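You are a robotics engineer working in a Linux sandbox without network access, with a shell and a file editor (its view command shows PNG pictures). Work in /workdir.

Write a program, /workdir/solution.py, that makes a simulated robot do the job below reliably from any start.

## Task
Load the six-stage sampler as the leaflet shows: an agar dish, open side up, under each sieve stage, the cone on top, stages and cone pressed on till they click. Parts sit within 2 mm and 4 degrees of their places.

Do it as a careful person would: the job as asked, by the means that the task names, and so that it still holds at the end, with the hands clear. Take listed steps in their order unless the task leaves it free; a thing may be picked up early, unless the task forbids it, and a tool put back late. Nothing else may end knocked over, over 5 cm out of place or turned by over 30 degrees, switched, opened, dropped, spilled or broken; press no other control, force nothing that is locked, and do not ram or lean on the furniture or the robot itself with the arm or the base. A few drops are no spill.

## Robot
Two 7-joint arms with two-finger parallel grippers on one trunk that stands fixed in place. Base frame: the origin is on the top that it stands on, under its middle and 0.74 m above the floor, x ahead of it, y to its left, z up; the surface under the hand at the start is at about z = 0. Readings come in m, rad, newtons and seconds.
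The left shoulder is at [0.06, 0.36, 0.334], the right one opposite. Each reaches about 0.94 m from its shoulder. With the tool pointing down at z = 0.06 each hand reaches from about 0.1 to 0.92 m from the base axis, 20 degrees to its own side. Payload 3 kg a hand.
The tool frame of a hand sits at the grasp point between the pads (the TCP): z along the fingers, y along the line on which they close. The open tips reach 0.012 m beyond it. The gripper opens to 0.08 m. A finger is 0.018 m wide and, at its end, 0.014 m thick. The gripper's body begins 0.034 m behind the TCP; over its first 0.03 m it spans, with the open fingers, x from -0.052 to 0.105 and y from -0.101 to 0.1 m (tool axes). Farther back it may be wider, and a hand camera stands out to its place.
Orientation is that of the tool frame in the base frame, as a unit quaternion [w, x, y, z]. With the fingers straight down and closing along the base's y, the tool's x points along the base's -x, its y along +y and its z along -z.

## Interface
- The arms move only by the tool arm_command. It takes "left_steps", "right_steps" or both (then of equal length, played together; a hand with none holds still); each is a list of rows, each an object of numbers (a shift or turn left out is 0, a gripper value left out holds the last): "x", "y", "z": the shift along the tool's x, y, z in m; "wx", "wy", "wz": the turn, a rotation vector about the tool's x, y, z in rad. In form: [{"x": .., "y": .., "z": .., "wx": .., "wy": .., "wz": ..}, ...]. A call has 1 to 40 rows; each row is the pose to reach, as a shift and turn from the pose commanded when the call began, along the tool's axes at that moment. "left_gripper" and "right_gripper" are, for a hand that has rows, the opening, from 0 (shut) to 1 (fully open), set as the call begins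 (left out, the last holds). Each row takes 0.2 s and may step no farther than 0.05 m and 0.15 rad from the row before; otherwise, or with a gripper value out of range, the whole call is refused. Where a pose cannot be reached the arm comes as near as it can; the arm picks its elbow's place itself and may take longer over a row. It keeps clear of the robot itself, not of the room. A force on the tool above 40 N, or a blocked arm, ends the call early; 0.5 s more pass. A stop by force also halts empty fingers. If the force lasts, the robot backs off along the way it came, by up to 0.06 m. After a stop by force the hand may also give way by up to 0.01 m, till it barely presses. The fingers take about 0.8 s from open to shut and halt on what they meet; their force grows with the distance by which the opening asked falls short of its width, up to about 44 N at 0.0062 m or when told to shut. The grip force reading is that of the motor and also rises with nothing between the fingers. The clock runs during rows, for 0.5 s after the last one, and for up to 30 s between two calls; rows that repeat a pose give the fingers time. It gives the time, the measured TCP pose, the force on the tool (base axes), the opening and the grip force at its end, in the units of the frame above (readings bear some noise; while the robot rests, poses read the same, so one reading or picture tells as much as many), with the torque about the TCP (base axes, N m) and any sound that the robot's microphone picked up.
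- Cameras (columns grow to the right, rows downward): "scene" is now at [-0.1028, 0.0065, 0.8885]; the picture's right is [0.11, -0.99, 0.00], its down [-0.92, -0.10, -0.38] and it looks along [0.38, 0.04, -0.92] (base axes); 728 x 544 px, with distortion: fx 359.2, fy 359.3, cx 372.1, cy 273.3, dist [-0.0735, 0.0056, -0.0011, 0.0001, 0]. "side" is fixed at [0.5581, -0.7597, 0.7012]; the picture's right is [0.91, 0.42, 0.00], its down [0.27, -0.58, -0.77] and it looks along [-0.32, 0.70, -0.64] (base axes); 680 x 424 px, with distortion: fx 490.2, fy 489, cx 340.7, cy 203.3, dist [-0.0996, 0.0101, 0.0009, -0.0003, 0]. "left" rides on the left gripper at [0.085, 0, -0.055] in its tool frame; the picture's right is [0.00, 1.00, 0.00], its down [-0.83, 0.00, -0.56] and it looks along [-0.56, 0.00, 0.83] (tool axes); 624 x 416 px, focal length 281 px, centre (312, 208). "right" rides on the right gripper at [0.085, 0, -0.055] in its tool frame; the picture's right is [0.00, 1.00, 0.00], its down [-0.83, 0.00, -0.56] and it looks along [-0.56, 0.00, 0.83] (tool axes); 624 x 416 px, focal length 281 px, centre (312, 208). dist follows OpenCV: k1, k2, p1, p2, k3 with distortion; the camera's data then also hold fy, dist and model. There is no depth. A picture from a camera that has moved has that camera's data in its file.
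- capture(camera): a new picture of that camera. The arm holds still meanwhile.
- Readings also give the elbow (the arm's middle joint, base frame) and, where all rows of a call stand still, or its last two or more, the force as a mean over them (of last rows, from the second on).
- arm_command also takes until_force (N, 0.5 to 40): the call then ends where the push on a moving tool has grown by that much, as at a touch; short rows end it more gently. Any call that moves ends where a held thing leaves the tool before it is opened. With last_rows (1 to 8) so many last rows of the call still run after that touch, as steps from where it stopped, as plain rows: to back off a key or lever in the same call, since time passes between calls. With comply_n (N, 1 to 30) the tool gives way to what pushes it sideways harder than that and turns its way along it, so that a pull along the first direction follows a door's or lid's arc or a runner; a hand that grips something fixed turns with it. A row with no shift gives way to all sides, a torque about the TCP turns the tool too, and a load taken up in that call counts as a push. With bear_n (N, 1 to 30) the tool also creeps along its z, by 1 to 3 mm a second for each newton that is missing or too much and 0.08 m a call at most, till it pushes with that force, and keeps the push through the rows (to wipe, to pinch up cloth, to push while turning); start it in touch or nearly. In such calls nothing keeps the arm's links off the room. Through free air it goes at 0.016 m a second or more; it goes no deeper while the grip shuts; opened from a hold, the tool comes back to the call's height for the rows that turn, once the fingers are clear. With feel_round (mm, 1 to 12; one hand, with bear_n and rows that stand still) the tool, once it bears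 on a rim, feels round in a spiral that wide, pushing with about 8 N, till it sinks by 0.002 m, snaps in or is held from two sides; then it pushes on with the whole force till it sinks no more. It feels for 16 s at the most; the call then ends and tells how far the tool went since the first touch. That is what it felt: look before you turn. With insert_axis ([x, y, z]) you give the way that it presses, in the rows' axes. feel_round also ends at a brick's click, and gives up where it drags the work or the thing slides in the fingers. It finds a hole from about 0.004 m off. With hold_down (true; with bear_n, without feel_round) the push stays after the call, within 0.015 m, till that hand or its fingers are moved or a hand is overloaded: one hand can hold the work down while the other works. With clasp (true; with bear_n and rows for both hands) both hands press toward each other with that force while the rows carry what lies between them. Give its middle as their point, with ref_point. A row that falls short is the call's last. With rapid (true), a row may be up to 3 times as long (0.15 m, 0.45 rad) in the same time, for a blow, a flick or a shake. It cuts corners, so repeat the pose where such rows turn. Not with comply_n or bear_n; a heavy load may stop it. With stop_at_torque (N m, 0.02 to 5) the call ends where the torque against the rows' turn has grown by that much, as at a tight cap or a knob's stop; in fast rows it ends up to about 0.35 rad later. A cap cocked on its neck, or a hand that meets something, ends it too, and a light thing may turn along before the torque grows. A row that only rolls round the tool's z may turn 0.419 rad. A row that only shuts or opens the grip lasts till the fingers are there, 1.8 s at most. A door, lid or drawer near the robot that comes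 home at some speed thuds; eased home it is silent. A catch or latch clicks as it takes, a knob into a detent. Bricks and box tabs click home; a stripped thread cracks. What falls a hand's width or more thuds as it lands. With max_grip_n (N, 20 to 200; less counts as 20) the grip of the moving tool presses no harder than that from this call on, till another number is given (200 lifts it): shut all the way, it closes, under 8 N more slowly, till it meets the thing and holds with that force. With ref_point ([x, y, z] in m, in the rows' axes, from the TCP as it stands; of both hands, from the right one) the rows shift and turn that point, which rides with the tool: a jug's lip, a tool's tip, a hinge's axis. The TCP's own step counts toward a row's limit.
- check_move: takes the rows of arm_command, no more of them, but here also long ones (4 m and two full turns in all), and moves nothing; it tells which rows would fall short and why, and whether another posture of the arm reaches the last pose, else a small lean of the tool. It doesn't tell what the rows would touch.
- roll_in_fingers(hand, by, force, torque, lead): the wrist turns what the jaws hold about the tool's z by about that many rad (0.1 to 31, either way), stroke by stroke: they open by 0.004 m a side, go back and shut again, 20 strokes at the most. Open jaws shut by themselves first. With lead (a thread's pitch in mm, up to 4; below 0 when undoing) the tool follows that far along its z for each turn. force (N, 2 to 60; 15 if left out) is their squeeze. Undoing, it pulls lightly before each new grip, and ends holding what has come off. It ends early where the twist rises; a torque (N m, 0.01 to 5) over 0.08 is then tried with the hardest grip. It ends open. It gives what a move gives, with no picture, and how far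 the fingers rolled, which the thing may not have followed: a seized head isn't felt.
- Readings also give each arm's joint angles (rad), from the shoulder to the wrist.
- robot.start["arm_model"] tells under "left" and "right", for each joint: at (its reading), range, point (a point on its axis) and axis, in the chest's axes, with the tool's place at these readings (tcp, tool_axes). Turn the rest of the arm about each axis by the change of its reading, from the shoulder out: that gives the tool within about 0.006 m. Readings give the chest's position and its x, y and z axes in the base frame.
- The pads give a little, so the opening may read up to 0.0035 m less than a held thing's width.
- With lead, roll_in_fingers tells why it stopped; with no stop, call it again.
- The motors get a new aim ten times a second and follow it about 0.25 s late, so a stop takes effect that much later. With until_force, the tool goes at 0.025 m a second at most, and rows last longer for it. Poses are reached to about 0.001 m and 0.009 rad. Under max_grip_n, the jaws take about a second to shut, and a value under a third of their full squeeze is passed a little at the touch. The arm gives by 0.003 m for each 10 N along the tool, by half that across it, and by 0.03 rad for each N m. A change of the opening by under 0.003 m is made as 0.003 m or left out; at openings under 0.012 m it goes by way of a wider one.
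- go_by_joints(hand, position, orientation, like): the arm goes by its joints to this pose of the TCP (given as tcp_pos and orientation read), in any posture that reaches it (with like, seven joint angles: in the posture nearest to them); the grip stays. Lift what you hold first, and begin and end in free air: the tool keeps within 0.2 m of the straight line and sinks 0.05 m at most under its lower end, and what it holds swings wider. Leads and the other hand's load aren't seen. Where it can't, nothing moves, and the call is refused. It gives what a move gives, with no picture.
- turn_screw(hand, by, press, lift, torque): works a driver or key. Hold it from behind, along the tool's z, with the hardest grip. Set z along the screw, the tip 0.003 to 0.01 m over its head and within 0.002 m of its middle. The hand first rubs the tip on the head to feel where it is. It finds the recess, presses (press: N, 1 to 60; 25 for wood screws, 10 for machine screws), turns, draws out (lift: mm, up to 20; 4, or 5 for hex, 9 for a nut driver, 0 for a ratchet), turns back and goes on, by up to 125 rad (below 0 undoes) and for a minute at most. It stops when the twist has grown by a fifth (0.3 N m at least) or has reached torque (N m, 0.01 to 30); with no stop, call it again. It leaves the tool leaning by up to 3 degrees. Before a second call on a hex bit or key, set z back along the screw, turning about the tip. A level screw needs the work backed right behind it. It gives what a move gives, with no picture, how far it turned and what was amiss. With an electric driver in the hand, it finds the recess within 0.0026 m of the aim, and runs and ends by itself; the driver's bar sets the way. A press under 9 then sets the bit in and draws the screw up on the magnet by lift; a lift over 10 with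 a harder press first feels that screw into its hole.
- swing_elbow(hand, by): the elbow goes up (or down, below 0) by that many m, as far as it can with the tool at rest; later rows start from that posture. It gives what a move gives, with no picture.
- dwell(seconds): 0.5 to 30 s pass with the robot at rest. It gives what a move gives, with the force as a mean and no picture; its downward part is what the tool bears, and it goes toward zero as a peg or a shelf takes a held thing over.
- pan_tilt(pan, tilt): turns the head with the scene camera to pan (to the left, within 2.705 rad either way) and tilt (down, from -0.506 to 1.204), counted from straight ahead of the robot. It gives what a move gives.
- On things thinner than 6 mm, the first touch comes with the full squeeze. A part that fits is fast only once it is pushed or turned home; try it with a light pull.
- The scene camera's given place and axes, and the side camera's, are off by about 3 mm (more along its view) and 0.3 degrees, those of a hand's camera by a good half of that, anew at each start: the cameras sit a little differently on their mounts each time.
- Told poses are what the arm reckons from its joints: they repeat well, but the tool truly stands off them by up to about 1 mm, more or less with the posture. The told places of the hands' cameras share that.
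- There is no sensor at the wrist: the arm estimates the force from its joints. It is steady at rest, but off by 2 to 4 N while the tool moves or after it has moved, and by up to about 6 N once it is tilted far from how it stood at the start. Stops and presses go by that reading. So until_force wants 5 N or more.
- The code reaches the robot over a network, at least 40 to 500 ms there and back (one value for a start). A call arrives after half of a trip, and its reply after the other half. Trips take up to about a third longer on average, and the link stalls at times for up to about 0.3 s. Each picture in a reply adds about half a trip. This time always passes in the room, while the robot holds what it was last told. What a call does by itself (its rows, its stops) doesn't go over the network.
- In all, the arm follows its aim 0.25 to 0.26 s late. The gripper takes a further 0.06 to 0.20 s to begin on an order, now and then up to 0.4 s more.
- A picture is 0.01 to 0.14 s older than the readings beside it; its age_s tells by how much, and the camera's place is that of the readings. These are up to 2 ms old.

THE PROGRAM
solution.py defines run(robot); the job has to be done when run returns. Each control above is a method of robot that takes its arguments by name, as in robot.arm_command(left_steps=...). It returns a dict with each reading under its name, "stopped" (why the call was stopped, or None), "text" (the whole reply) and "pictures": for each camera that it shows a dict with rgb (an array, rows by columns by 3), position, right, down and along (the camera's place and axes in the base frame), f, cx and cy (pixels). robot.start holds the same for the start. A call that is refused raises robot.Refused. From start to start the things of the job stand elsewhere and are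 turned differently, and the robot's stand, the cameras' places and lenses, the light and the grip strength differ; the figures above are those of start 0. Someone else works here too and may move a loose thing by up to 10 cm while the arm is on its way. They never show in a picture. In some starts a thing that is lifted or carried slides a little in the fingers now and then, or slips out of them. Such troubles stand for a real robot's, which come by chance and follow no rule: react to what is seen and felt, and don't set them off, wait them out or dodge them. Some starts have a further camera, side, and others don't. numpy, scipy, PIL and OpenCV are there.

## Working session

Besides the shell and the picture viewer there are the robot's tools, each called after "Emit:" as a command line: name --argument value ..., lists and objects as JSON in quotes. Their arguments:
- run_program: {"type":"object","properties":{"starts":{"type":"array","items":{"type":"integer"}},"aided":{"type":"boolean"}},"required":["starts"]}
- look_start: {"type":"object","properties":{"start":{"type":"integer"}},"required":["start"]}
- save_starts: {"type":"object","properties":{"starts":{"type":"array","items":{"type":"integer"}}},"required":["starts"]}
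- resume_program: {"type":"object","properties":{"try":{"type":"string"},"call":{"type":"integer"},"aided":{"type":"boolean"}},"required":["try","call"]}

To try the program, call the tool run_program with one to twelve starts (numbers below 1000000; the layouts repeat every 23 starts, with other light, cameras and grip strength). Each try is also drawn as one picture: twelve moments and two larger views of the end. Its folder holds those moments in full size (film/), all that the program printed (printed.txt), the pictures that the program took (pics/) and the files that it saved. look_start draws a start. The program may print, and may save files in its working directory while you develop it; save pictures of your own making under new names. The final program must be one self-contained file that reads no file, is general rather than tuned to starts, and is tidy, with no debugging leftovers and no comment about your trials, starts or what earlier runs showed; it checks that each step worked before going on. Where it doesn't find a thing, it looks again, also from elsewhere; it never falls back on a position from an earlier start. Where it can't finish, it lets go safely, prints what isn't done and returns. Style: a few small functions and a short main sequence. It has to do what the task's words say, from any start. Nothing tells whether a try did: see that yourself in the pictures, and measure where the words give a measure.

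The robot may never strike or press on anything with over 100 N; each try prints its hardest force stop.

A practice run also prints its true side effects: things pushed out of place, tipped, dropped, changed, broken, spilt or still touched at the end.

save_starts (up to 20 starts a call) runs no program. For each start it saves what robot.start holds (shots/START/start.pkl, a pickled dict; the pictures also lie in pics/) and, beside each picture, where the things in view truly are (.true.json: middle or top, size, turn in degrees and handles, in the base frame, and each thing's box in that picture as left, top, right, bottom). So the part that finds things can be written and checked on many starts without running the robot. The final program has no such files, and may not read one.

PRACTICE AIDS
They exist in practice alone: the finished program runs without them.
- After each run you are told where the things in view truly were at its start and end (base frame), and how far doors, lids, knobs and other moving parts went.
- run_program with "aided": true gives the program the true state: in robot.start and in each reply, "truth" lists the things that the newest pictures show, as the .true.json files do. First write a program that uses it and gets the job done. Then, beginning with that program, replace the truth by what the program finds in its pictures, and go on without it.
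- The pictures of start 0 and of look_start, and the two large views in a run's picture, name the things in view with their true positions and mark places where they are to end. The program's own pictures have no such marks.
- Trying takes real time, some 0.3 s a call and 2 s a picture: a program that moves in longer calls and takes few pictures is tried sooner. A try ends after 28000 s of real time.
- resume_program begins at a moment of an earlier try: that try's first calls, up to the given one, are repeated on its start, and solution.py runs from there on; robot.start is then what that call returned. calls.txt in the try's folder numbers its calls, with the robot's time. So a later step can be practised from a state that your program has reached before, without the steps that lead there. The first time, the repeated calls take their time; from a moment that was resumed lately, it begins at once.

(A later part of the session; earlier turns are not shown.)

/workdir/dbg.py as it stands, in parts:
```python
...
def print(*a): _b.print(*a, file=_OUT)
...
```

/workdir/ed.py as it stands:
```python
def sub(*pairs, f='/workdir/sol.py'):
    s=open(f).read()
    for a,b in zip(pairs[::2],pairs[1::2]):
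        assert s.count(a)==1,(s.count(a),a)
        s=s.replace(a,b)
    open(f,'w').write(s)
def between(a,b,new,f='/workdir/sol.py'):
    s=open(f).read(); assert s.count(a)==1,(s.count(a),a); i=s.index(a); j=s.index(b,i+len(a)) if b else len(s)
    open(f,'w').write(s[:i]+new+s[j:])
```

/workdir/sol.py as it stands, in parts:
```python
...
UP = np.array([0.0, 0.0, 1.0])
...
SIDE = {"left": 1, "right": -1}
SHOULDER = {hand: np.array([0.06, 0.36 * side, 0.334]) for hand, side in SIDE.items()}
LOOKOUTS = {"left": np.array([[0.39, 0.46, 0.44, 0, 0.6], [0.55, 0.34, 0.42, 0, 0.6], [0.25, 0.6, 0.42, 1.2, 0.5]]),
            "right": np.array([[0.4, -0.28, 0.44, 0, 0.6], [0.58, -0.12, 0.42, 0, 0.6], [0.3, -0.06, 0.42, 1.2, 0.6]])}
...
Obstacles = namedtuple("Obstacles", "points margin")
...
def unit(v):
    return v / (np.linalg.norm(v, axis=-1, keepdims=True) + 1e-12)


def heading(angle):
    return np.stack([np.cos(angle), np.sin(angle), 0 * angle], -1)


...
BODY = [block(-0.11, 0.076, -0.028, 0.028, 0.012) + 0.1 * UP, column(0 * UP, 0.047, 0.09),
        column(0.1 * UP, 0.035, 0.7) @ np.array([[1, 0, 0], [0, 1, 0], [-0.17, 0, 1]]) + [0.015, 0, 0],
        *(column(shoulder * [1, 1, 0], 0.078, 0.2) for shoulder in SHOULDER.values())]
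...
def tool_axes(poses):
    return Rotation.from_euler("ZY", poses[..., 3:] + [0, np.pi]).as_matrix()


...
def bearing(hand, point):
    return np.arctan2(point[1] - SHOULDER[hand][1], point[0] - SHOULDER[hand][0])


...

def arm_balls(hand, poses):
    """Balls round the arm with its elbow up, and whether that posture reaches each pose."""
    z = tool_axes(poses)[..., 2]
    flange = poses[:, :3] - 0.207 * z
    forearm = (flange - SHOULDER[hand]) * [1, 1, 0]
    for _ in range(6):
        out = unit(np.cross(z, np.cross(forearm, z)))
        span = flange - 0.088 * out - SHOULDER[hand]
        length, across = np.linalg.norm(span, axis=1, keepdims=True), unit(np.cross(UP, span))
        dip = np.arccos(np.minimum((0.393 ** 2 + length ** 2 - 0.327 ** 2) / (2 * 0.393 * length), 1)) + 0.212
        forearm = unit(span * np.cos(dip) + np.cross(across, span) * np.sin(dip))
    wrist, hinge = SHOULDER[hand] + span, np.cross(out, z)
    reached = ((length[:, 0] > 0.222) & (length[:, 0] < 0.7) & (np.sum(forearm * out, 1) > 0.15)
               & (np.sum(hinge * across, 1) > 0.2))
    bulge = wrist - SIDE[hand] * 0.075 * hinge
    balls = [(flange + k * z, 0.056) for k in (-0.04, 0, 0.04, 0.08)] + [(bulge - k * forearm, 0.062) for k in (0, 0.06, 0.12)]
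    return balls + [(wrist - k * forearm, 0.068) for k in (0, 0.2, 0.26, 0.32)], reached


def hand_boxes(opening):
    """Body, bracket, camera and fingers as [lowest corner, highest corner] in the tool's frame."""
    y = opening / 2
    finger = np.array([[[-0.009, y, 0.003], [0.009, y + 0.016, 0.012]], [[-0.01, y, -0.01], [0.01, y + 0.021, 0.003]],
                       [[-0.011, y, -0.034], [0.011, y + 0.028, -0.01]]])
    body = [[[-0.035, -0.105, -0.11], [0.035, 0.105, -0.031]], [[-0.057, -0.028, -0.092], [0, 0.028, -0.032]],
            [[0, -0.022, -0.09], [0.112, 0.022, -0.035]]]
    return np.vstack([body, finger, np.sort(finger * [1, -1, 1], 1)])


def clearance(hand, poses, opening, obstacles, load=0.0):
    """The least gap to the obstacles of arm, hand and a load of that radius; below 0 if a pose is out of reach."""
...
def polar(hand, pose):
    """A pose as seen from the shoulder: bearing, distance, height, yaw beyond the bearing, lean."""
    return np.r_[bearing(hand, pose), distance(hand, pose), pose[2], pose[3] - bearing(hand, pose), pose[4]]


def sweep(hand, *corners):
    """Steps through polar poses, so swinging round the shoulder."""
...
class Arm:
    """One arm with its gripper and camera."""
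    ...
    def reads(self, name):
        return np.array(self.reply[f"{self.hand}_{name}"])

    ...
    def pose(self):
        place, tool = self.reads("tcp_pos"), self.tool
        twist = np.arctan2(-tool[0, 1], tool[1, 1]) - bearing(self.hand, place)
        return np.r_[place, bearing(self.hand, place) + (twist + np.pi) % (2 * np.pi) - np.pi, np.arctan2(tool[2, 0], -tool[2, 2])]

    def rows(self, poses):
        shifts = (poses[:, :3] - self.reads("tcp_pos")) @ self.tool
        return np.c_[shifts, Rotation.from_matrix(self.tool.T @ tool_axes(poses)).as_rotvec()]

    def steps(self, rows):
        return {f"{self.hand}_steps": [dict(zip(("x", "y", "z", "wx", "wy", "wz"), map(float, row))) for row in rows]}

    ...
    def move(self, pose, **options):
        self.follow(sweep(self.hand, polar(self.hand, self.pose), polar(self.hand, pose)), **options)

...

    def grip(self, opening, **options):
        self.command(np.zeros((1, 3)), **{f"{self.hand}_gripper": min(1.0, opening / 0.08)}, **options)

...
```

View /workdir/v/a.png

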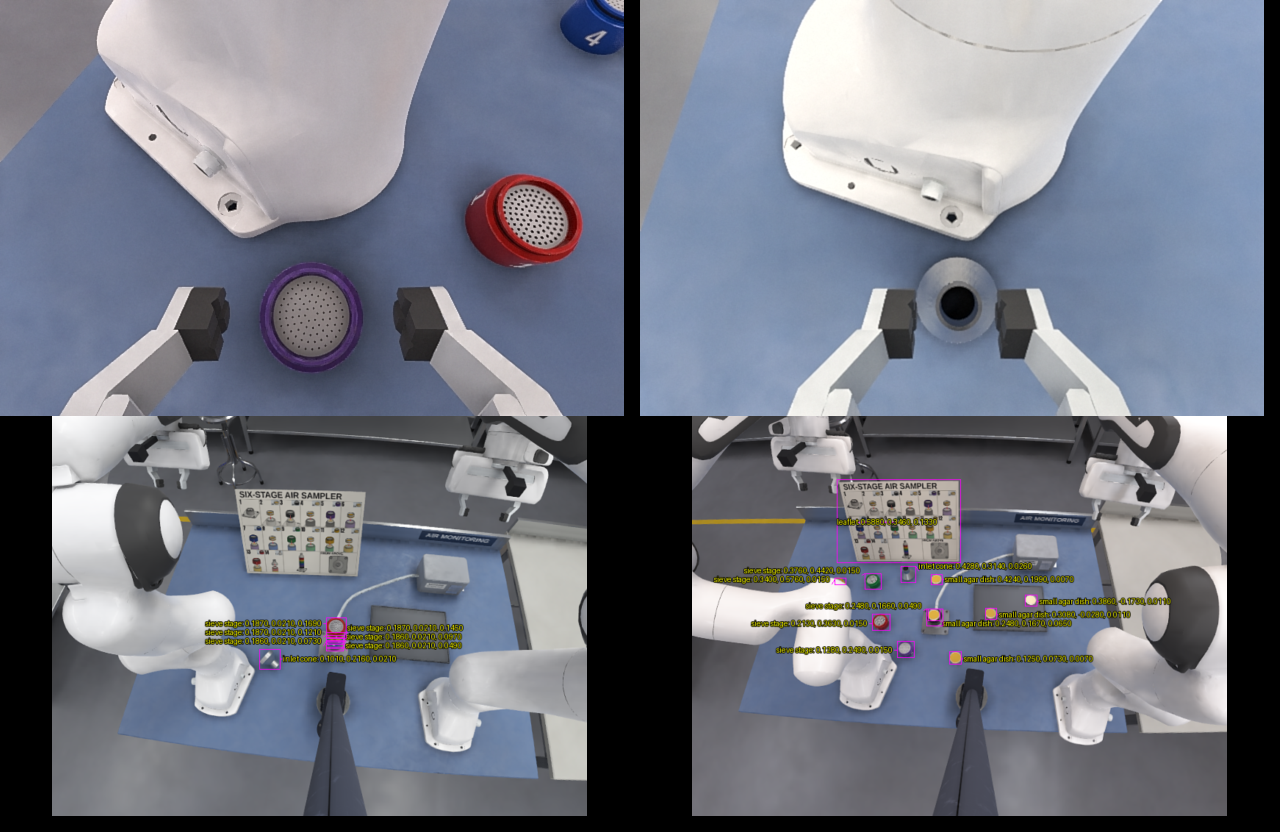

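```bash
cd /workdir && python - <<'E'
from ed import *
between("def arm_balls(","def hand_boxes(",'''def posture(hand, poses):
    """The arm with its elbow straight up: the wrist's place and the axes of the elbow, the forearm and the wrist."""
    z = tool_axes(poses)[..., 2]
    flange = poses[:, :3] - 0.207 * z - SHOULDER[hand]
    forearm = flange * [1, 1, 0]
    for _ in range(6):
        hinge = unit(np.cross(forearm, z))
        span = flange - 0.088 * np.cross(z, hinge)
        length, elbow = np.linalg.norm(span, axis=1, keepdims=True), unit(np.cross(UP, span))
        dip = np.arccos(np.minimum((0.393 ** 2 + length ** 2 - 0.327 ** 2) / (2 * 0.393 * length), 1)) + 0.212
        forearm = unit(span * np.cos(dip) + np.cross(elbow, span) * np.sin(dip))
    return SHOULDER[hand] + span, elbow, forearm, hinge


def joint_angles(hand, pose):
    wrist, elbow, forearm, hinge = np.vstack(posture(hand, pose[None]))
    upper = Rotation.from_rotvec(-0.255 * elbow).apply(wrist - SHOULDER[hand] - 0.384 * forearm + 0.0825 * np.cross(elbow, forearm))
    axes = unit(np.array([[0, 1, 0], UP, elbow, upper, elbow, forearm, hinge, *tool_axes(pose).T[[2, 1]]]))
    angles = np.arctan2(np.sum(np.cross(axes[:-2], axes[2:]) * axes[1:-1], 1), np.sum(axes[:-2] * axes[2:], 1))
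    angles[::2] *= -SIDE[hand]
    angles[6] -= 2 * np.pi * (angles[6] > 2.3)
    return angles


def arm_balls(hand, poses):
    """Balls round the arm, and whether its posture reaches each pose."""
    (wrist, elbow, forearm, hinge), z = posture(hand, poses), tool_axes(poses)[..., 2]
    length = np.linalg.norm(wrist - SHOULDER[hand], axis=1)
    reached = (length > 0.222) & (length < 0.7) & (np.sum(np.cross(forearm, z) * hinge, 1) > 0.15) & (np.sum(hinge * elbow, 1) > 0.2)
    flange, bulge = poses[:, :3] - 0.207 * z, wrist - SIDE[hand] * 0.075 * hinge
    balls = [(flange + k * z, 0.056) for k in (-0.04, 0, 0.04, 0.08)] + [(bulge - k * forearm, 0.062) for k in (0, 0.06, 0.12)]
    return balls + [(wrist - k * forearm, 0.068) for k in (0, 0.2, 0.26, 0.32)], reached


''')
sub('''    def grip(self, opening''','''    def raise_elbow(self):
        """The elbow drifts aside as the arm swings; there the arm is jerky, and not where the plans take it to be."""
        if abs(self.reads("joint angles")[2]) > 0.2:
            with suppress(self.robot.Refused):
                self.reply = self.robot.go_by_joints(hand=self.hand, position=self.reads("tcp_pos").tolist(),
                                                     orientation=self.reads("orientation").tolist(),
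                                                     like=joint_angles(self.hand, self.pose).tolist())

    def grip(self, opening''')
E
cat > exp2.py <<'E'

import pickle, re
np.set_printoptions(precision=2, suppress=True, linewidth=200)
def run(robot):
    L, R = arms = [Arm(robot, hand) for hand in SIDE]
    rng = np.random.default_rng(0); out = []
    def q(a, t): print(t, a.hand, a.reads('joint angles'), a.reply['time_s'])
    for arm in arms:
        arm.move(np.r_[arm.pose[0] - 0.03, arm.pose[1], 0.45, arm.pose[3:]])
        arm.move(LOOKOUTS[arm.hand][0]); q(arm, 'look')
        arm.raise_elbow(); q(arm, 'up'); arm.grip(0.065)
    def probe(arm, kind, a, b):
        way = sweep(arm.hand, polar(arm.hand, arm.pose), polar(arm.hand, a)); way = way[np.linspace(0, len(way) - 1, 4).astype(int)]
        P = np.vstack([way, np.linspace(a, b, 36)])
        t = robot.check_move(**arm.steps(arm.rows(P)))['text']
        out.append((arm.hand, kind, P, t))
    def at(hand, p, twist, lean): return np.r_[p, bearing(hand, p) + twist, lean]
    def foot(beta, d, z): return SHOULDER['left'] * [1, 1, 0] + d * heading(beta) + z * UP
    def mast(arm, lo, hi, n):
        while n:
            beta, z, lean, tw = rng.uniform(lo, hi), rng.choice([0.025, 0.08, 0.2]), rng.choice([0.15, 0.3, 0.6, 0.92]), rng.uniform(-1.5, 1.5)
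            a = at(arm.hand, 0.28 * heading(beta) + z * UP, tw, lean); b = np.r_[0.04 * heading(beta) + z * UP, a[3:]]
            if clearance(arm.hand, a[None], 0.065, Obstacles(KDTree(np.vstack(BODY)), 0)) > 0.019: probe(arm, 'mast', a, b); n -= 1
    for beta in (0.3, -0.5, -1.1):
        L.move(at('left', foot(beta, 0.3, 0.2), 0, 0.6)); q(L, 'swung')
        if beta == -0.5:
            L.reply = robot.swing_elbow(hand='left', by=0.1); q(L, 'swing')
        L.raise_elbow(); q(L, 'up')
        for k in range(60):
            be, z, lean, tw = beta + rng.uniform(-0.5, 0.4), rng.choice([0.03, 0.06, 0.1]), rng.choice([0.45, 0.6, 0.72, 0.82, 0.92]), rng.uniform(-1, 1.3) * rng.random()
            probe(L, 'own', at('left', foot(be, 0.25 if be > -1 else 0.18, z), tw, lean), at('left', foot(be, 0.08, z), tw, lean))
    mast(L, -0.6, 1.0, 120)
    L.move(at('left', foot(0.0, 0.4, 0.45), 0, 0.6)); L.raise_elbow()
    L.move(at('left', foot(1.7, 0.45, 0.45), 0, 0.6)); L.raise_elbow(); q(L, 'aside')
    R.move(at('right', np.array([0.25, 0.1, 0.2]), 0, 0.3)); R.raise_elbow(); q(R, 'up')
    mast(R, -0.8, 0.9, 120)
    for k in range(200):
        be, z, lean, tw = rng.uniform(-1.4, -0.2), rng.choice([0.02, 0.08]), rng.choice([-0.2, 0, 0.15, 0.3, 0.6]), rng.uniform(-1.9, 2.8)
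        probe(R, 'other', at('right', foot(be, 0.26, z), tw, lean), at('right', foot(be, 0.08, z), tw, lean))
    for k in range(80):
        y, z, lean, tw = rng.uniform(0.08, 0.22), rng.choice([0.02, 0.08]), rng.choice([0, 0.3, 0.6, 0.9]), rng.uniform(-1.9, 1)
        probe(R, 'between', at('right', np.array([0.24, y, z]), tw, lean), at('right', np.array([-0.02, y, z]), tw, lean))
    pickle.dump(out, open('probe.pkl', 'wb'))
E
cat sol.py exp2.py > solution.py
```

```text
(no output)
```

Emit:
run_program --starts '[2]' --aided true

```text
start 2: the program ran to its end; ended at 93 s after 718 calls; force stops 0; side effects: none; picture: runs/017_start2/film.png
truly, at the start (base frame, m): small agar dish middle [0.101, 0.149, 0.007], turned 157.0 degrees; small agar dish middle [0.386, -0.173, 0.011], turned -48.0 degrees; small agar dish middle [0.308, -0.028, 0.011], turned 156.0 degrees; small agar dish middle [0.316, 0.288, 0.007], turned 159.0 degrees; small agar dish middle [0.424, 0.199, 0.007], turned 163.0 degrees; small agar dish middle [0.125, 0.073, 0.007], turned -37.0 degrees; sieve stage middle [0.259, 0.453, 0.015], turned 29.0 degrees; sieve stage middle [0.128, 0.249, 0.015], turned 98.0 degrees; sieve stage middle [0.222, 0.574, 0.015], turned 114.0 degrees; sieve stage middle [0.376, 0.442, 0.015], turned 131.0 degrees; sieve stage middle [0.34, 0.576, 0.015], turned -73.0 degrees; sieve stage middle [0.213, 0.363, 0.015], turned -96.0 degrees; inlet cone middle [0.428, 0.314, 0.026], turned -96.0 degrees; leaflet middle [0.588, 0.346, 0.133], turned -82.0 degrees
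truly, at the end (base frame, m): small agar dish middle [0.101, 0.149, 0.007], turned 157.0 degrees; small agar dish middle [0.386, -0.173, 0.011], turned -48.0 degrees; small agar dish middle [0.308, -0.028, 0.011], turned 156.0 degrees; small agar dish middle [0.316, 0.288, 0.007], turned 159.0 degrees; small agar dish middle [0.424, 0.199, 0.007], turned 163.0 degrees; small agar dish middle [0.125, 0.073, 0.007], turned -37.0 degrees; sieve stage middle [0.259, 0.453, 0.015], turned 29.0 degrees; sieve stage middle [0.128, 0.249, 0.015], turned 98.0 degrees; sieve stage middle [0.222, 0.574, 0.015], turned 114.0 degrees; sieve stage middle [0.376, 0.442, 0.015], turned 131.0 degrees; sieve stage middle [0.34, 0.576, 0.015], turned -73.0 degrees; sieve stage middle [0.213, 0.363, 0.015], turned -96.0 degrees; inlet cone middle [0.428, 0.314, 0.026], turned -96.0 degrees; dish tray middle [0.346, -0.095, 0.005], turned -83.0 degrees; leaflet middle [0.588, 0.346, 0.133], turned -82.0 degrees
look left [-0.32 -0.28  0.1   2.06 -0.12  1.94 -0.24] 3.2
up left [-0.32 -0.28  0.1   2.06 -0.12  1.94 -0.24] 3.2
look right [ 0.09 -0.26  0.07  2.04  0.11  1.95  0.16] 8.7
up right [ 0.09 -0.26  0.07  2.04  0.11  1.95  0.16] 8.7
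swung left [-0.35 -0.15  0.05  2.59  0.01  1.31 -0.01] 11.9
up left [-0.35 -0.15  0.05  2.59  0.01  1.31 -0.01] 11.9
swung left [ 0.07 -0.18  0.43  2.6   0.06  1.3  -0.06] 18.7
swing left [ 0.07 -0.18  0.43  2.6   0.06  1.3  -0.06] 19.6
up left [ 0.48 -0.17  0.02  2.6   0.    1.3  -0.  ] 21.2
swung left [ 0.78 -0.16  0.33  2.59  0.04  1.31 -0.04] 27.7
up left [ 1.03 -0.15  0.07  2.59  0.01  1.31 -0.01] 28.9
aside left [-1.65  0.06 -0.05  1.66  0.    2.02 -0.01] 55.7
up right [ 1.14  0.19  0.04  2.13 -0.01  1.12  0.01] 61.1
```

```bash
cd /workdir && ls && wc -l sol.py dbg.py && sed -n 1,400p sol.py
```

```text
a1.py
a2.py
a3.py
a4.py
a5.py
a6.py
a7.py
a8.py
a9.py
acc.npy
bases.pkl
cal3.pkl
cmp1.py
cmp2.py
cmp3.py
cmp4.py
data.py
dbg.py
ed.py
edge.py
exp1.py
exp2.py
fit1.py
geo.py
head.py
kin.py
mont.py
off.py
ov1.py
ov2.py
p1.py
pics
runs
see.py
shots
showfits.py
sol.py
sol_v1.py
solution.py
start0
survey_prog.py
t.py
t2.py
v
  778 sol.py
   67 dbg.py
  845 total
"""Load the six-stage air sampler: an agar dish and a sieve stage in turn, then the inlet cone.

A pose of a hand is [x, y, z, yaw, lean]. At lean 0 the fingers point straight down; with more, the wrist
tips toward the yaw's direction and the camera rises. The fingers always close along a level line.
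A part's place is its foot, the middle of its underside.
"""
from collections import namedtuple
from contextlib import suppress
from itertools import islice, product

import cv2
import numpy as np
from scipy.spatial import KDTree
from scipy.spatial.transform import Rotation

UP = np.array([0.0, 0.0, 1.0])
STAGES = ("black", "purple", "blue", "green", "yellow", "red")  # numbers 6 to 1 of the leaflet
ORDER = [name for colour in STAGES for name in ("dish", colour)] + ["cone"]
BASE_SEAT, PITCH, TRAY_FLOOR = 0.034, 0.024, 0.004
HOVER = 0.06
PRESS = 29  # N

# grip: width between the fingers, tip: their lowest point over the foot, squeeze in N.
# edges: circles as (radius, height, the side on which a camera sees them).
Shape = namedtuple("Shape", "radius height grip tip squeeze edges")
NEAR, FAR, ALL = 1, -1, 0
DISH = Shape(0.02, 0.014, 0.04, 0.0068, 20, [(0.0191, 0, NEAR), (0.0177, 0.007, FAR), (0.018, 0.014, NEAR), (0.0199, 0.014, FAR)])
STAGE = Shape(0.0275, 0.03, 0.055, 0.005, 200, [(0.0266, 0, NEAR), (0.0205, 0.024, FAR), (0.0206, 0.03, NEAR), (0.023, 0.03, FAR)])
CONE = Shape(0.0275, 0.052, 0.025, 0.034, 200,
             [(0.0101, 0.052, ALL), (0.0125, 0.052, ALL), (0.0125, 0.032, NEAR), (0.0275, 0.012, NEAR), (0.027, 0, NEAR)])
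SHAPES = {"dish": DISH, "cone": CONE, **dict.fromkeys(STAGES, STAGE)}
BASE_HOLE = [(0.0048, 0, ALL)]

# How a part looks from above: rings as (colour, height, inner radius, outer radius).
RINGS = {"dish": [("agar", 0.008, 0, 0.016), ("ground", 0.008, 0.024, 0.028)],
         "cone": [("dark", 0.05, 0, 0.006), ("light", 0.05, 0.013, 0.018), ("grey", 0.016, 0.012, 0.024), ("ground", 0.016, 0.036, 0.044)],
         **{colour: [("pale", 0.026, 0, 0.015), (colour, 0.026, 0.022, 0.027)] for colour in STAGES}}

CELL = 0.002
GRID = np.mgrid[-0.1:0.86:CELL, -0.66:0.8:CELL, 0:1][..., 0].transpose(1, 2, 0)

SIDE = {"left": 1, "right": -1}
SHOULDER = {hand: np.array([0.06, 0.36 * side, 0.334]) for hand, side in SIDE.items()}
LOOKOUTS = {"left": np.array([[0.39, 0.46, 0.44, 0, 0.6], [0.55, 0.34, 0.42, 0, 0.6], [0.25, 0.6, 0.42, 1.2, 0.5]]),
            "right": np.array([[0.4, -0.28, 0.44, 0, 0.6], [0.58, -0.12, 0.42, 0, 0.6], [0.3, -0.06, 0.42, 1.2, 0.6]])}
MARGINS = (0.003, 0, -0.003, -0.006)  # round obstacles; the last ones use up what the models have to spare
LEANS = (0, 0.15, 0.3, 0.45, 0.6, 0.72, 0.82, 0.92)

Part = namedtuple("Part", "name foot")
Hold = namedtuple("Hold", "lean ahead height")  # the hand's lean, and its place as seen from the held part's foot
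Obstacles = namedtuple("Obstacles", "points margin")
Plan = namedtuple("Plan", "arm part take target yaw")


class Setback(Exception):
    """A step did not work out."""


class Lost(Setback):
    """A part got away from the fingers."""


def unit(v):
    return v / (np.linalg.norm(v, axis=-1, keepdims=True) + 1e-12)


def heading(angle):
    return np.stack([np.cos(angle), np.sin(angle), 0 * angle], -1)


CIRCLE = heading(np.linspace(0, 2 * np.pi, 60, endpoint=False))


# ---------------------------------------------------------------- pictures

def colour_masks(rgb):
    """Sort the pixels by colour, with the blue bench top as the white balance."""
    r, g, b = rgb.reshape(-1, 3).T
    bench = (b > 1.3 * r) & (b < 2.3 * r) & (g > 1.05 * r) & (g > 40)
    gain = np.array([0.44, 0.52, 0.68]) / np.median(rgb.reshape(-1, 3)[bench], 0) if bench.any() else 1 / 255
    h, s, v = cv2.split(cv2.cvtColor(cv2.GaussianBlur(np.float32(rgb * gain), (0, 0), 0.6), cv2.COLOR_RGB2HSV))

    def hue(middle, width, saturation):
        return (abs((h - middle + 180) % 360 - 180) < width) & (s > saturation)

    masks = dict(bench=hue(220, 18, 0.22) & (s < 0.55) & (v > 0.25), grey=s < 0.25, pale=(s < 0.3) & (v > 0.45),
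                 dark=np.clip((0.42 - v) / 0.16, 0, 1), light=v > 0.33, black=(v < 0.38) & (s * v < 0.13), purple=hue(268, 25, 0.3),
                 blue=hue(222, 18, 0.5), green=hue(140, 35, 0.3), yellow=hue(48, 22, 0.3), red=hue(356, 18, 0.35))
    masks["agar"] = np.maximum(hue(50, 25, 0.14), 0.8 * (masks["grey"] & (v > 0.85)))  # white where it mirrors a lamp
    masks["ground"] = np.maximum(masks["bench"], 0.85 * (masks["grey"] & (v > 0.22) & (v < 0.65)))
    return {name: np.float32(mask) for name, mask in masks.items()}


class View:
    """A picture and its camera, the latter moved by shift."""

    def __init__(self, picture, shift=0.0):
        self.picture = picture
        self.eye = np.array(picture["position"]) + shift
        self.axes = np.array([picture["right"], picture["down"], picture["along"]])
        rgb = np.float32(picture["rgb"]) + 1
        self.tones = np.sqrt(cv2.GaussianBlur(rgb, (0, 0), 0.8))
        self.masks = colour_masks(rgb)
        self.planes = {}

    def project(self, points):
        lens, local = self.picture, (points - self.eye) @ self.axes.T
        x, y = np.moveaxis(local[..., :2] / np.maximum(local[..., 2:], 0.01), -1, 0)
        if "dist" in lens:
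            k1, k2, p1, p2, k3 = lens["dist"]
            r = np.minimum(x * x + y * y, 3)
            gain = 1 + r * (k1 + r * (k2 + r * k3)) + 2 * p1 * y + 2 * p2 * x
            x, y = x * gain + p2 * r, y * gain + p1 * r
        return np.float32(np.stack([lens["cx"] + lens["f"] * x, lens["cy"] + lens.get("fy", lens["f"]) * y], -1))

    def plan(self, colour, height):
        """Where on the level plane at that height the picture has that colour."""
        if height not in self.planes:
            self.planes[height] = self.project(GRID + height * UP)
        return cv2.remap(self.masks[colour], self.planes[height], None, cv2.INTER_LINEAR)

    def share(self, colour, height, inner, outer):
        """For each place on the bench, how much of a ring round it has that colour."""
        radius = np.hypot(*np.mgrid[-25:26, -25:26]) * CELL
        ring = np.float32((radius >= inner) & (radius <= outer))
        return cv2.filter2D(self.plan(colour, height), -1, ring / ring.sum(), borderType=cv2.BORDER_CONSTANT)

    def spots(self, name, level=0.0):
        """Places that look like that part standing upright at that height, each with its score."""
        shares = [self.share(colour, level + height, *radii) for colour, height, *radii in RINGS[name]
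                  if colour != "ground" or level < BASE_SEAT]
        score = cv2.GaussianBlur(np.prod(shares, 0), (0, 0), 1.0)
        peaks = (score == cv2.dilate(score, np.ones((15, 15)))) & (score > (0.36 if name == "cone" else 0.52))
        return zip(score[peaks], GRID[peaks])

    def contrast(self, pixels, across):
        sides = [cv2.remap(self.tones, pixels + step, None, cv2.INTER_LINEAR, borderMode=cv2.BORDER_REPLICATE)
                 for step in (across, -across)]
        return np.sqrt(np.linalg.norm(sides[0] - sides[1], axis=-1)).mean(-1)


def outline(view, edges, foot):
    """Points on the edges in sight, from the foot, and the way across each edge in the picture."""
    facing = CIRCLE @ (view.eye - foot)
    points = np.vstack([radius * CIRCLE[side * (facing - radius) >= 0] + height * UP for radius, height, side in edges])
    along = view.project(foot + points + 0.02 * np.cross(UP, points)) - view.project(foot + points)
    return points, np.float32(unit(along[:, ::-1] * [1, -1]))


def fit(view, edges, foot, freedom):
    """Move the edges onto those in the picture; each row of freedom is a largest [shift, turn] to try.

    Gives the foot's place, the turn and the contrast there.
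    """
    points, across = outline(view, edges, foot)

    def score(tries):
        moves = tries @ freedom
        turned = points @ Rotation.from_rotvec(-moves[:, 3:]).as_matrix()
        return view.contrast(view.project(foot + moves[:, None, :3] + turned), across)

    random = np.random.default_rng(0)
    tries = random.uniform(-1, 1, (3000, len(freedom))) * random.random((3000, 1)) ** 0.5
    for spread in 0.05 * 0.75 ** np.arange(12):
        best = tries[np.argsort(-score(tries))[:20]]
        a, b, c = best[random.integers(20, size=(3, 200))]
        tries = np.vstack([best, a + (b - c) * random.choice([0, 0.5], (200, 1)) + random.normal(0, spread, a.shape)])
    move = best[0] @ freedom
    return foot + move[:3], move[3:], score(best[:1])[0]


def centre(view, edges, foot, within):
    """The exact place of an upright thing whose height is known."""
    return fit(view, edges, foot, within * np.eye(6)[:2])[0]


# ---------------------------------------------------------------- the bench

def block(x0, x1, y0, y1, top):
    """Points that fill a box standing on the bench."""
    sides = [np.linspace(a, b, int((b - a) / 0.009) + 2) for a, b in ((x0, x1), (y0, y1))]
    return np.stack(np.meshgrid(*sides, np.arange(top, 0, -0.02)), -1).reshape(-1, 3)


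def column(foot, radius, height):
    return np.vstack([foot + radius * CIRCLE[::2] + z * UP for z in np.arange(height, 0, -0.015)])


def sampler_model():
    """Base plate and hose, round the sampler's axis."""
    hose = np.array([[0.03, 0, 0.027], [0.06, 0, 0.027], [0.1, -0.009, 0.022], [0.14, -0.022, 0.017], [0.175, -0.04, 0.014],
                     [0.2, -0.063, 0.014], [0.24, -0.132, 0.014], [0.275, -0.211, 0.02], [0.293, -0.29, 0.038]])
    line = np.linspace(hose[:-1], hose[1:], 10, endpoint=False).reshape(-1, 3)
    return [block(-0.05, 0.05, -0.05, 0.05, 0.012), *(block(x - 0.005, x + 0.005, y - 0.005, y + 0.005, top) for x, y, top in line)]


SAMPLER = sampler_model()
PUMP = [block(0.236, 0.356, -0.458, -0.292, 0.086)]
TRAY = [block(-0.095, 0.095, -0.135, 0.135, TRAY_FLOOR), *(block(x, x, -0.135, 0.135, 0.009) for x in (-0.095, 0.095)),
        *(block(-0.095, 0.095, y, y, 0.009) for y in (-0.135, 0.135))]
LEAFLET = [block(0, 0.193, -0.21, 0.21, 0.008) @ np.array([[1, 0, 1.38], [0, 1, 0], [0, 0, 1]])]
BODY = [block(-0.11, 0.076, -0.028, 0.028, 0.012) + 0.1 * UP, column(0 * UP, 0.047, 0.09),
        column(0.1 * UP, 0.035, 0.7) @ np.array([[1, 0, 0], [0, 1, 0], [-0.17, 0, 1]]) + [0.015, 0, 0],
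        *(column(shoulder * [1, 1, 0], 0.078, 0.2) for shoulder in SHOULDER.values())]


def cells(points):
    """Points on the bench as OpenCV's pixels of a plan."""
    return np.int32(np.round((points - GRID[0, 0]) / CELL))[:, [1, 0]]


def footprint(pieces, shape=GRID.shape[:2]):
    plan = np.zeros(shape, np.float32)
    for piece in pieces:
        cv2.fillConvexPoly(plan, cv2.convexHull(cells(piece)), 1)
    return plan


def match(bare, model, taken=(), attached=()):
    """Lay a model where its outline fits the bare bench best, away from taken pieces; gives its origin and pieces."""
    free = cv2.erode(1 - footprint(taken), np.ones((75, 75)))
    reach, band = int(np.linalg.norm(np.vstack(model), axis=1).max() / CELL) + 5, np.ones((7, 7))
    results = []
    for angle in np.radians(np.arange(-35, 36)):
        turn = Rotation.from_rotvec(angle * UP)
        stamp = footprint([turn.apply(piece) + GRID[reach, reach] for piece in model], (2 * reach + 1,) * 2)
        rim = cv2.dilate(stamp, band) + 0.8 * cv2.erode(stamp, band) - 2 * stamp
        score = free * cv2.filter2D(bare, -1, rim, borderType=cv2.BORDER_CONSTANT)
        results.append((score.max(), GRID.reshape(-1, 3)[score.argmax()], turn))
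    _, origin, turn = max(results, key=lambda result: result[0])
    return origin, [origin + turn.apply(piece) for piece in (*attached, *model)]


class Bench:
    """What stands where, as the views show it when so many parts are loaded."""

    def __init__(self, views, loaded, sampler=None):
        plans = [view.plan("bench", 0.006) for view in views]
        self.bare = np.max(plans, 0)
        bare = np.float32(np.average(plans, 0, [view.eye[2] ** -2 for view in views]))
        self.sampler = sampler or match(bare, SAMPLER, attached=PUMP)
        self.axis, self.seat_height = self.sampler[0], BASE_SEAT + PITCH * (loaded // 2)
        self.tower = column(self.axis, STAGE.radius, self.seat_height + DISH.height)
        leaflet = match(bare, LEAFLET)[1]
        tray = match(bare, TRAY, taken=[*leaflet, *BODY])[1]
        self.fixtures = np.vstack([*BODY, *self.sampler[1], *tray, *leaflet])
        self.tray = footprint(tray)
        top = cv2.morphologyEx(np.maximum(self.bare, self.tray), cv2.MORPH_CLOSE, np.ones((45, 45)))
        self.top = cv2.erode(top * (1 - footprint([*leaflet, *self.sampler[1][:2]])), np.ones((7, 7))) > 0.5
        self.parts = self.find_parts(views, ORDER[loaded:])
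        self.margin = MARGINS[0]

    def plausible(self, view, foot):
        """On the bench, clear of the mast, not seen through in any view, and not in line with the tower."""
        j, i = cells(foot[None])[0]
        sight = foot + np.linspace(0, self.tower[0, 2] / view.eye[2], 20)[:, None] * (view.eye - foot)
        return (self.top[i, j] and self.bare[i - 6:i + 7, j - 6:j + 7].mean() < 0.95 and np.linalg.norm(foot) > 0.07
                and foot[0] < self.axis[0] + 0.42 and np.linalg.norm((sight - self.axis)[:, :2], axis=1).min() > 0.03)

    def find_parts(self, views, wanted):
        seen = [(score - 0.2 * np.linalg.norm(foot - view.eye), name, foot, view) for name in sorted(set(wanted))
                for view in views for score, foot in view.spots(name) if self.plausible(view, foot)]
        parts = []
        for _, name, foot, view in sorted(seen, key=lambda sighting: -sighting[0]):
            if name in wanted and all(np.linalg.norm(foot - part.foot) > 0.036 for part in parts):
                j, i = cells(foot[None])[0]
                parts.append(Part(name, centre(view, SHAPES[name].edges, foot + TRAY_FLOOR * self.tray[i, j] * UP, 0.004)))
                wanted.remove(name)
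        return parts

    def free_places(self, near, away_from):
        """Roomy places on the bare bench in easy reach, the nearest first."""
        free = cv2.erode(np.uint8(self.top & (self.bare > 0.5) & (GRID[..., 0] > 0.1)), np.ones((41, 41))) > 0
        places = GRID[::20, ::20][free[::20, ::20]]
        reach = np.minimum(distance("left", places), distance("right", places))
        room = np.minimum(self.obstacles().points.query(places + 0.02 * UP)[0], np.linalg.norm(places - away_from, axis=1) / 2)
        cost = np.linalg.norm(places - near, axis=1) + 8 * np.maximum(0.09 - room, 0) + 4 * np.maximum(abs(reach - 0.41) - 0.1, 0)
        return places[np.argsort(cost)]

    def obstacles(self, without=(), tower=True):
        parts = [column(part.foot, SHAPES[part.name].radius, SHAPES[part.name].height)
                 for part in self.parts if not any(part is other for other in without)]
        return Obstacles(KDTree(np.vstack([self.fixtures, *parts, *([self.tower] if tower else [])])), self.margin)


# ---------------------------------------------------------------- planning

def tool_axes(poses):
    return Rotation.from_euler("ZY", poses[..., 3:] + [0, np.pi]).as_matrix()


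def lifted(pose, by):
    return pose + np.multiply.outer(by, [0, 0, 1, 0, 0])


def bearing(hand, point):
    return np.arctan2(point[1] - SHOULDER[hand][1], point[0] - SHOULDER[hand][0])


def distance(hand, points):
    return np.linalg.norm(points[..., :2] - SHOULDER[hand][:2], axis=-1)


def holding(foot, yaw, hold):
    """The pose in which a held part stands at foot."""
    return np.r_[foot + hold.ahead * heading(yaw) + hold.height * UP, yaw, hold.lean]


def fresh_hold(shape, lean):
    """As low as the finger tips may go, and high enough for the leaning hand to clear the bench."""
    s, c = np.sin(lean), np.cos(lean)
    return Hold(lean, 0.003 * s, max(shape.tip + 0.012 * c + 0.009 * s, 0.004 + 0.054 * s - 0.034 * c))


def posture(hand, poses):
    """The arm with its elbow straight up: the wrist's place and the axes of the elbow, the forearm and the wrist."""
    z = tool_axes(poses)[..., 2]
    flange = poses[:, :3] - 0.207 * z - SHOULDER[hand]
    forearm = flange * [1, 1, 0]
    for _ in range(6):
        hinge = unit(np.cross(forearm, z))
        span = flange - 0.088 * np.cross(z, hinge)
        length, elbow = np.linalg.norm(span, axis=1, keepdims=True), unit(np.cross(UP, span))
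        dip = np.arccos(np.minimum((0.393 ** 2 + length ** 2 - 0.327 ** 2) / (2 * 0.393 * length), 1)) + 0.212
        forearm = unit(span * np.cos(dip) + np.cross(elbow, span) * np.sin(dip))
    return SHOULDER[hand] + span, elbow, forearm, hinge


def joint_angles(hand, pose):
    wrist, elbow, forearm, hinge = np.vstack(posture(hand, pose[None]))
    upper = Rotation.from_rotvec(-0.255 * elbow).apply(wrist - SHOULDER[hand] - 0.384 * forearm + 0.0825 * np.cross(elbow, forearm))
    axes = unit(np.array([[0, 1, 0], UP, elbow, upper, elbow, forearm, hinge, *tool_axes(pose).T[[2, 1]]]))
    angles = np.arctan2(np.sum(np.cross(axes[:-2], axes[2:]) * axes[1:-1], 1), np.sum(axes[:-2] * axes[2:], 1))
    angles[::2] *= -SIDE[hand]
    angles[6] -= 2 * np.pi * (angles[6] > 2.3)
    return angles


def arm_balls(hand, poses):
    """Balls round the arm, and whether its posture reaches each pose."""
    (wrist, elbow, forearm, hinge), z = posture(hand, poses), tool_axes(poses)[..., 2]
    length = np.linalg.norm(wrist - SHOULDER[hand], axis=1)
    reached = (length > 0.222) & (length < 0.7) & (np.sum(np.cross(forearm, z) * hinge, 1) > 0.15) & (np.sum(hinge * elbow, 1) > 0.2)
    flange, bulge = poses[:, :3] - 0.207 * z, wrist - SIDE[hand] * 0.075 * hinge
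    balls = [(flange + k * z, 0.056) for k in (-0.04, 0, 0.04, 0.08)] + [(bulge - k * forearm, 0.062) for k in (0, 0.06, 0.12)]
    return balls + [(wrist - k * forearm, 0.068) for k in (0, 0.2, 0.26, 0.32)], reached


def hand_boxes(opening):
    """Body, bracket, camera and fingers as [lowest corner, highest corner] in the tool's frame."""
    y = opening / 2
    finger = np.array([[[-0.009, y, 0.003], [0.009, y + 0.016, 0.012]], [[-0.01, y, -0.01], [0.01, y + 0.021, 0.003]],
                       [[-0.011, y, -0.034], [0.011, y + 0.028, -0.01]]])
    body = [[[-0.035, -0.105, -0.11], [0.035, 0.105, -0.031]], [[-0.057, -0.028, -0.092], [0, 0.028, -0.032]],
            [[0, -0.022, -0.09], [0.112, 0.022, -0.035]]]
    return np.vstack([body, finger, np.sort(finger * [1, -1, 1], 1)])


def clearance(hand, poses, opening, obstacles, load=0.0):
    """The least gap to the obstacles of arm, hand and a load of that radius; below 0 if a pose is out of reach."""
    (points, margin), (balls, reached) = obstacles, arm_balls(hand, poses)
    if not reached.all():
        return -1.0
    gap = min(0.02, *(points.query(middle, distance_upper_bound=0.1)[0].min() - radius
                      for middle, radius in balls + [(poses[:, :3], load)]))
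    low, high = hand_boxes(opening).transpose(1, 0, 2)
    for pose, tool in zip(poses, tool_axes(poses)):
        if gap > margin:
            near = points.data[points.query_ball_point(pose[:3] - 0.06 * tool[:, 2], 0.135)]
            beyond = abs(((near - pose[:3]) @ tool)[:, None] - (low + high) / 2) - (high - low) / 2
            gap = (np.linalg.norm(beyond.clip(0), axis=-1) + beyond.max(-1).clip(None, 0)).min(initial=gap)
    return gap - margin


def jaws(shape, margin):
    """How far the fingers open to take such a part."""
    return shape.grip + (0.01 if margin >= 0 else 0.005)


def stations(hand, foot, hold, opening, obstacles):
    """The poses in which the hand can come straight down to a part at foot, cheapest first, as (cost, pose)."""
    found = []
    for twist in SIDE[hand] * np.arange(-2.85, 1.9, 0.15):
        pose = holding(foot, bearing(hand, foot) + twist, hold)
        gap = clearance(hand, lifted(pose, np.linspace(0, HOVER, 3)), opening, obstacles)
        if gap > 0.001:
            found.append((0.2 * abs(twist) + 0.012 / min(gap, 0.012) - 1, pose))
    return sorted(found, key=lambda station: station[0])


def polar(hand, pose):
    """A pose as seen from the shoulder: bearing, distance, height, yaw beyond the bearing, lean."""
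    return np.r_[bearing(hand, pose), distance(hand, pose), pose[2], pose[3] - bearing(hand, pose), pose[4]]


def sweep(hand, *corners):
    """Steps through polar poses, so swinging round the shoulder."""
    steps = []
    for a, b in zip(corners, corners[1:]):
        way, turn = np.linalg.norm((b - a)[:3] * [max(a[1], b[1]), 1, 1]), np.hypot((b - a)[[0, 3]].sum(), (b - a)[4])
```

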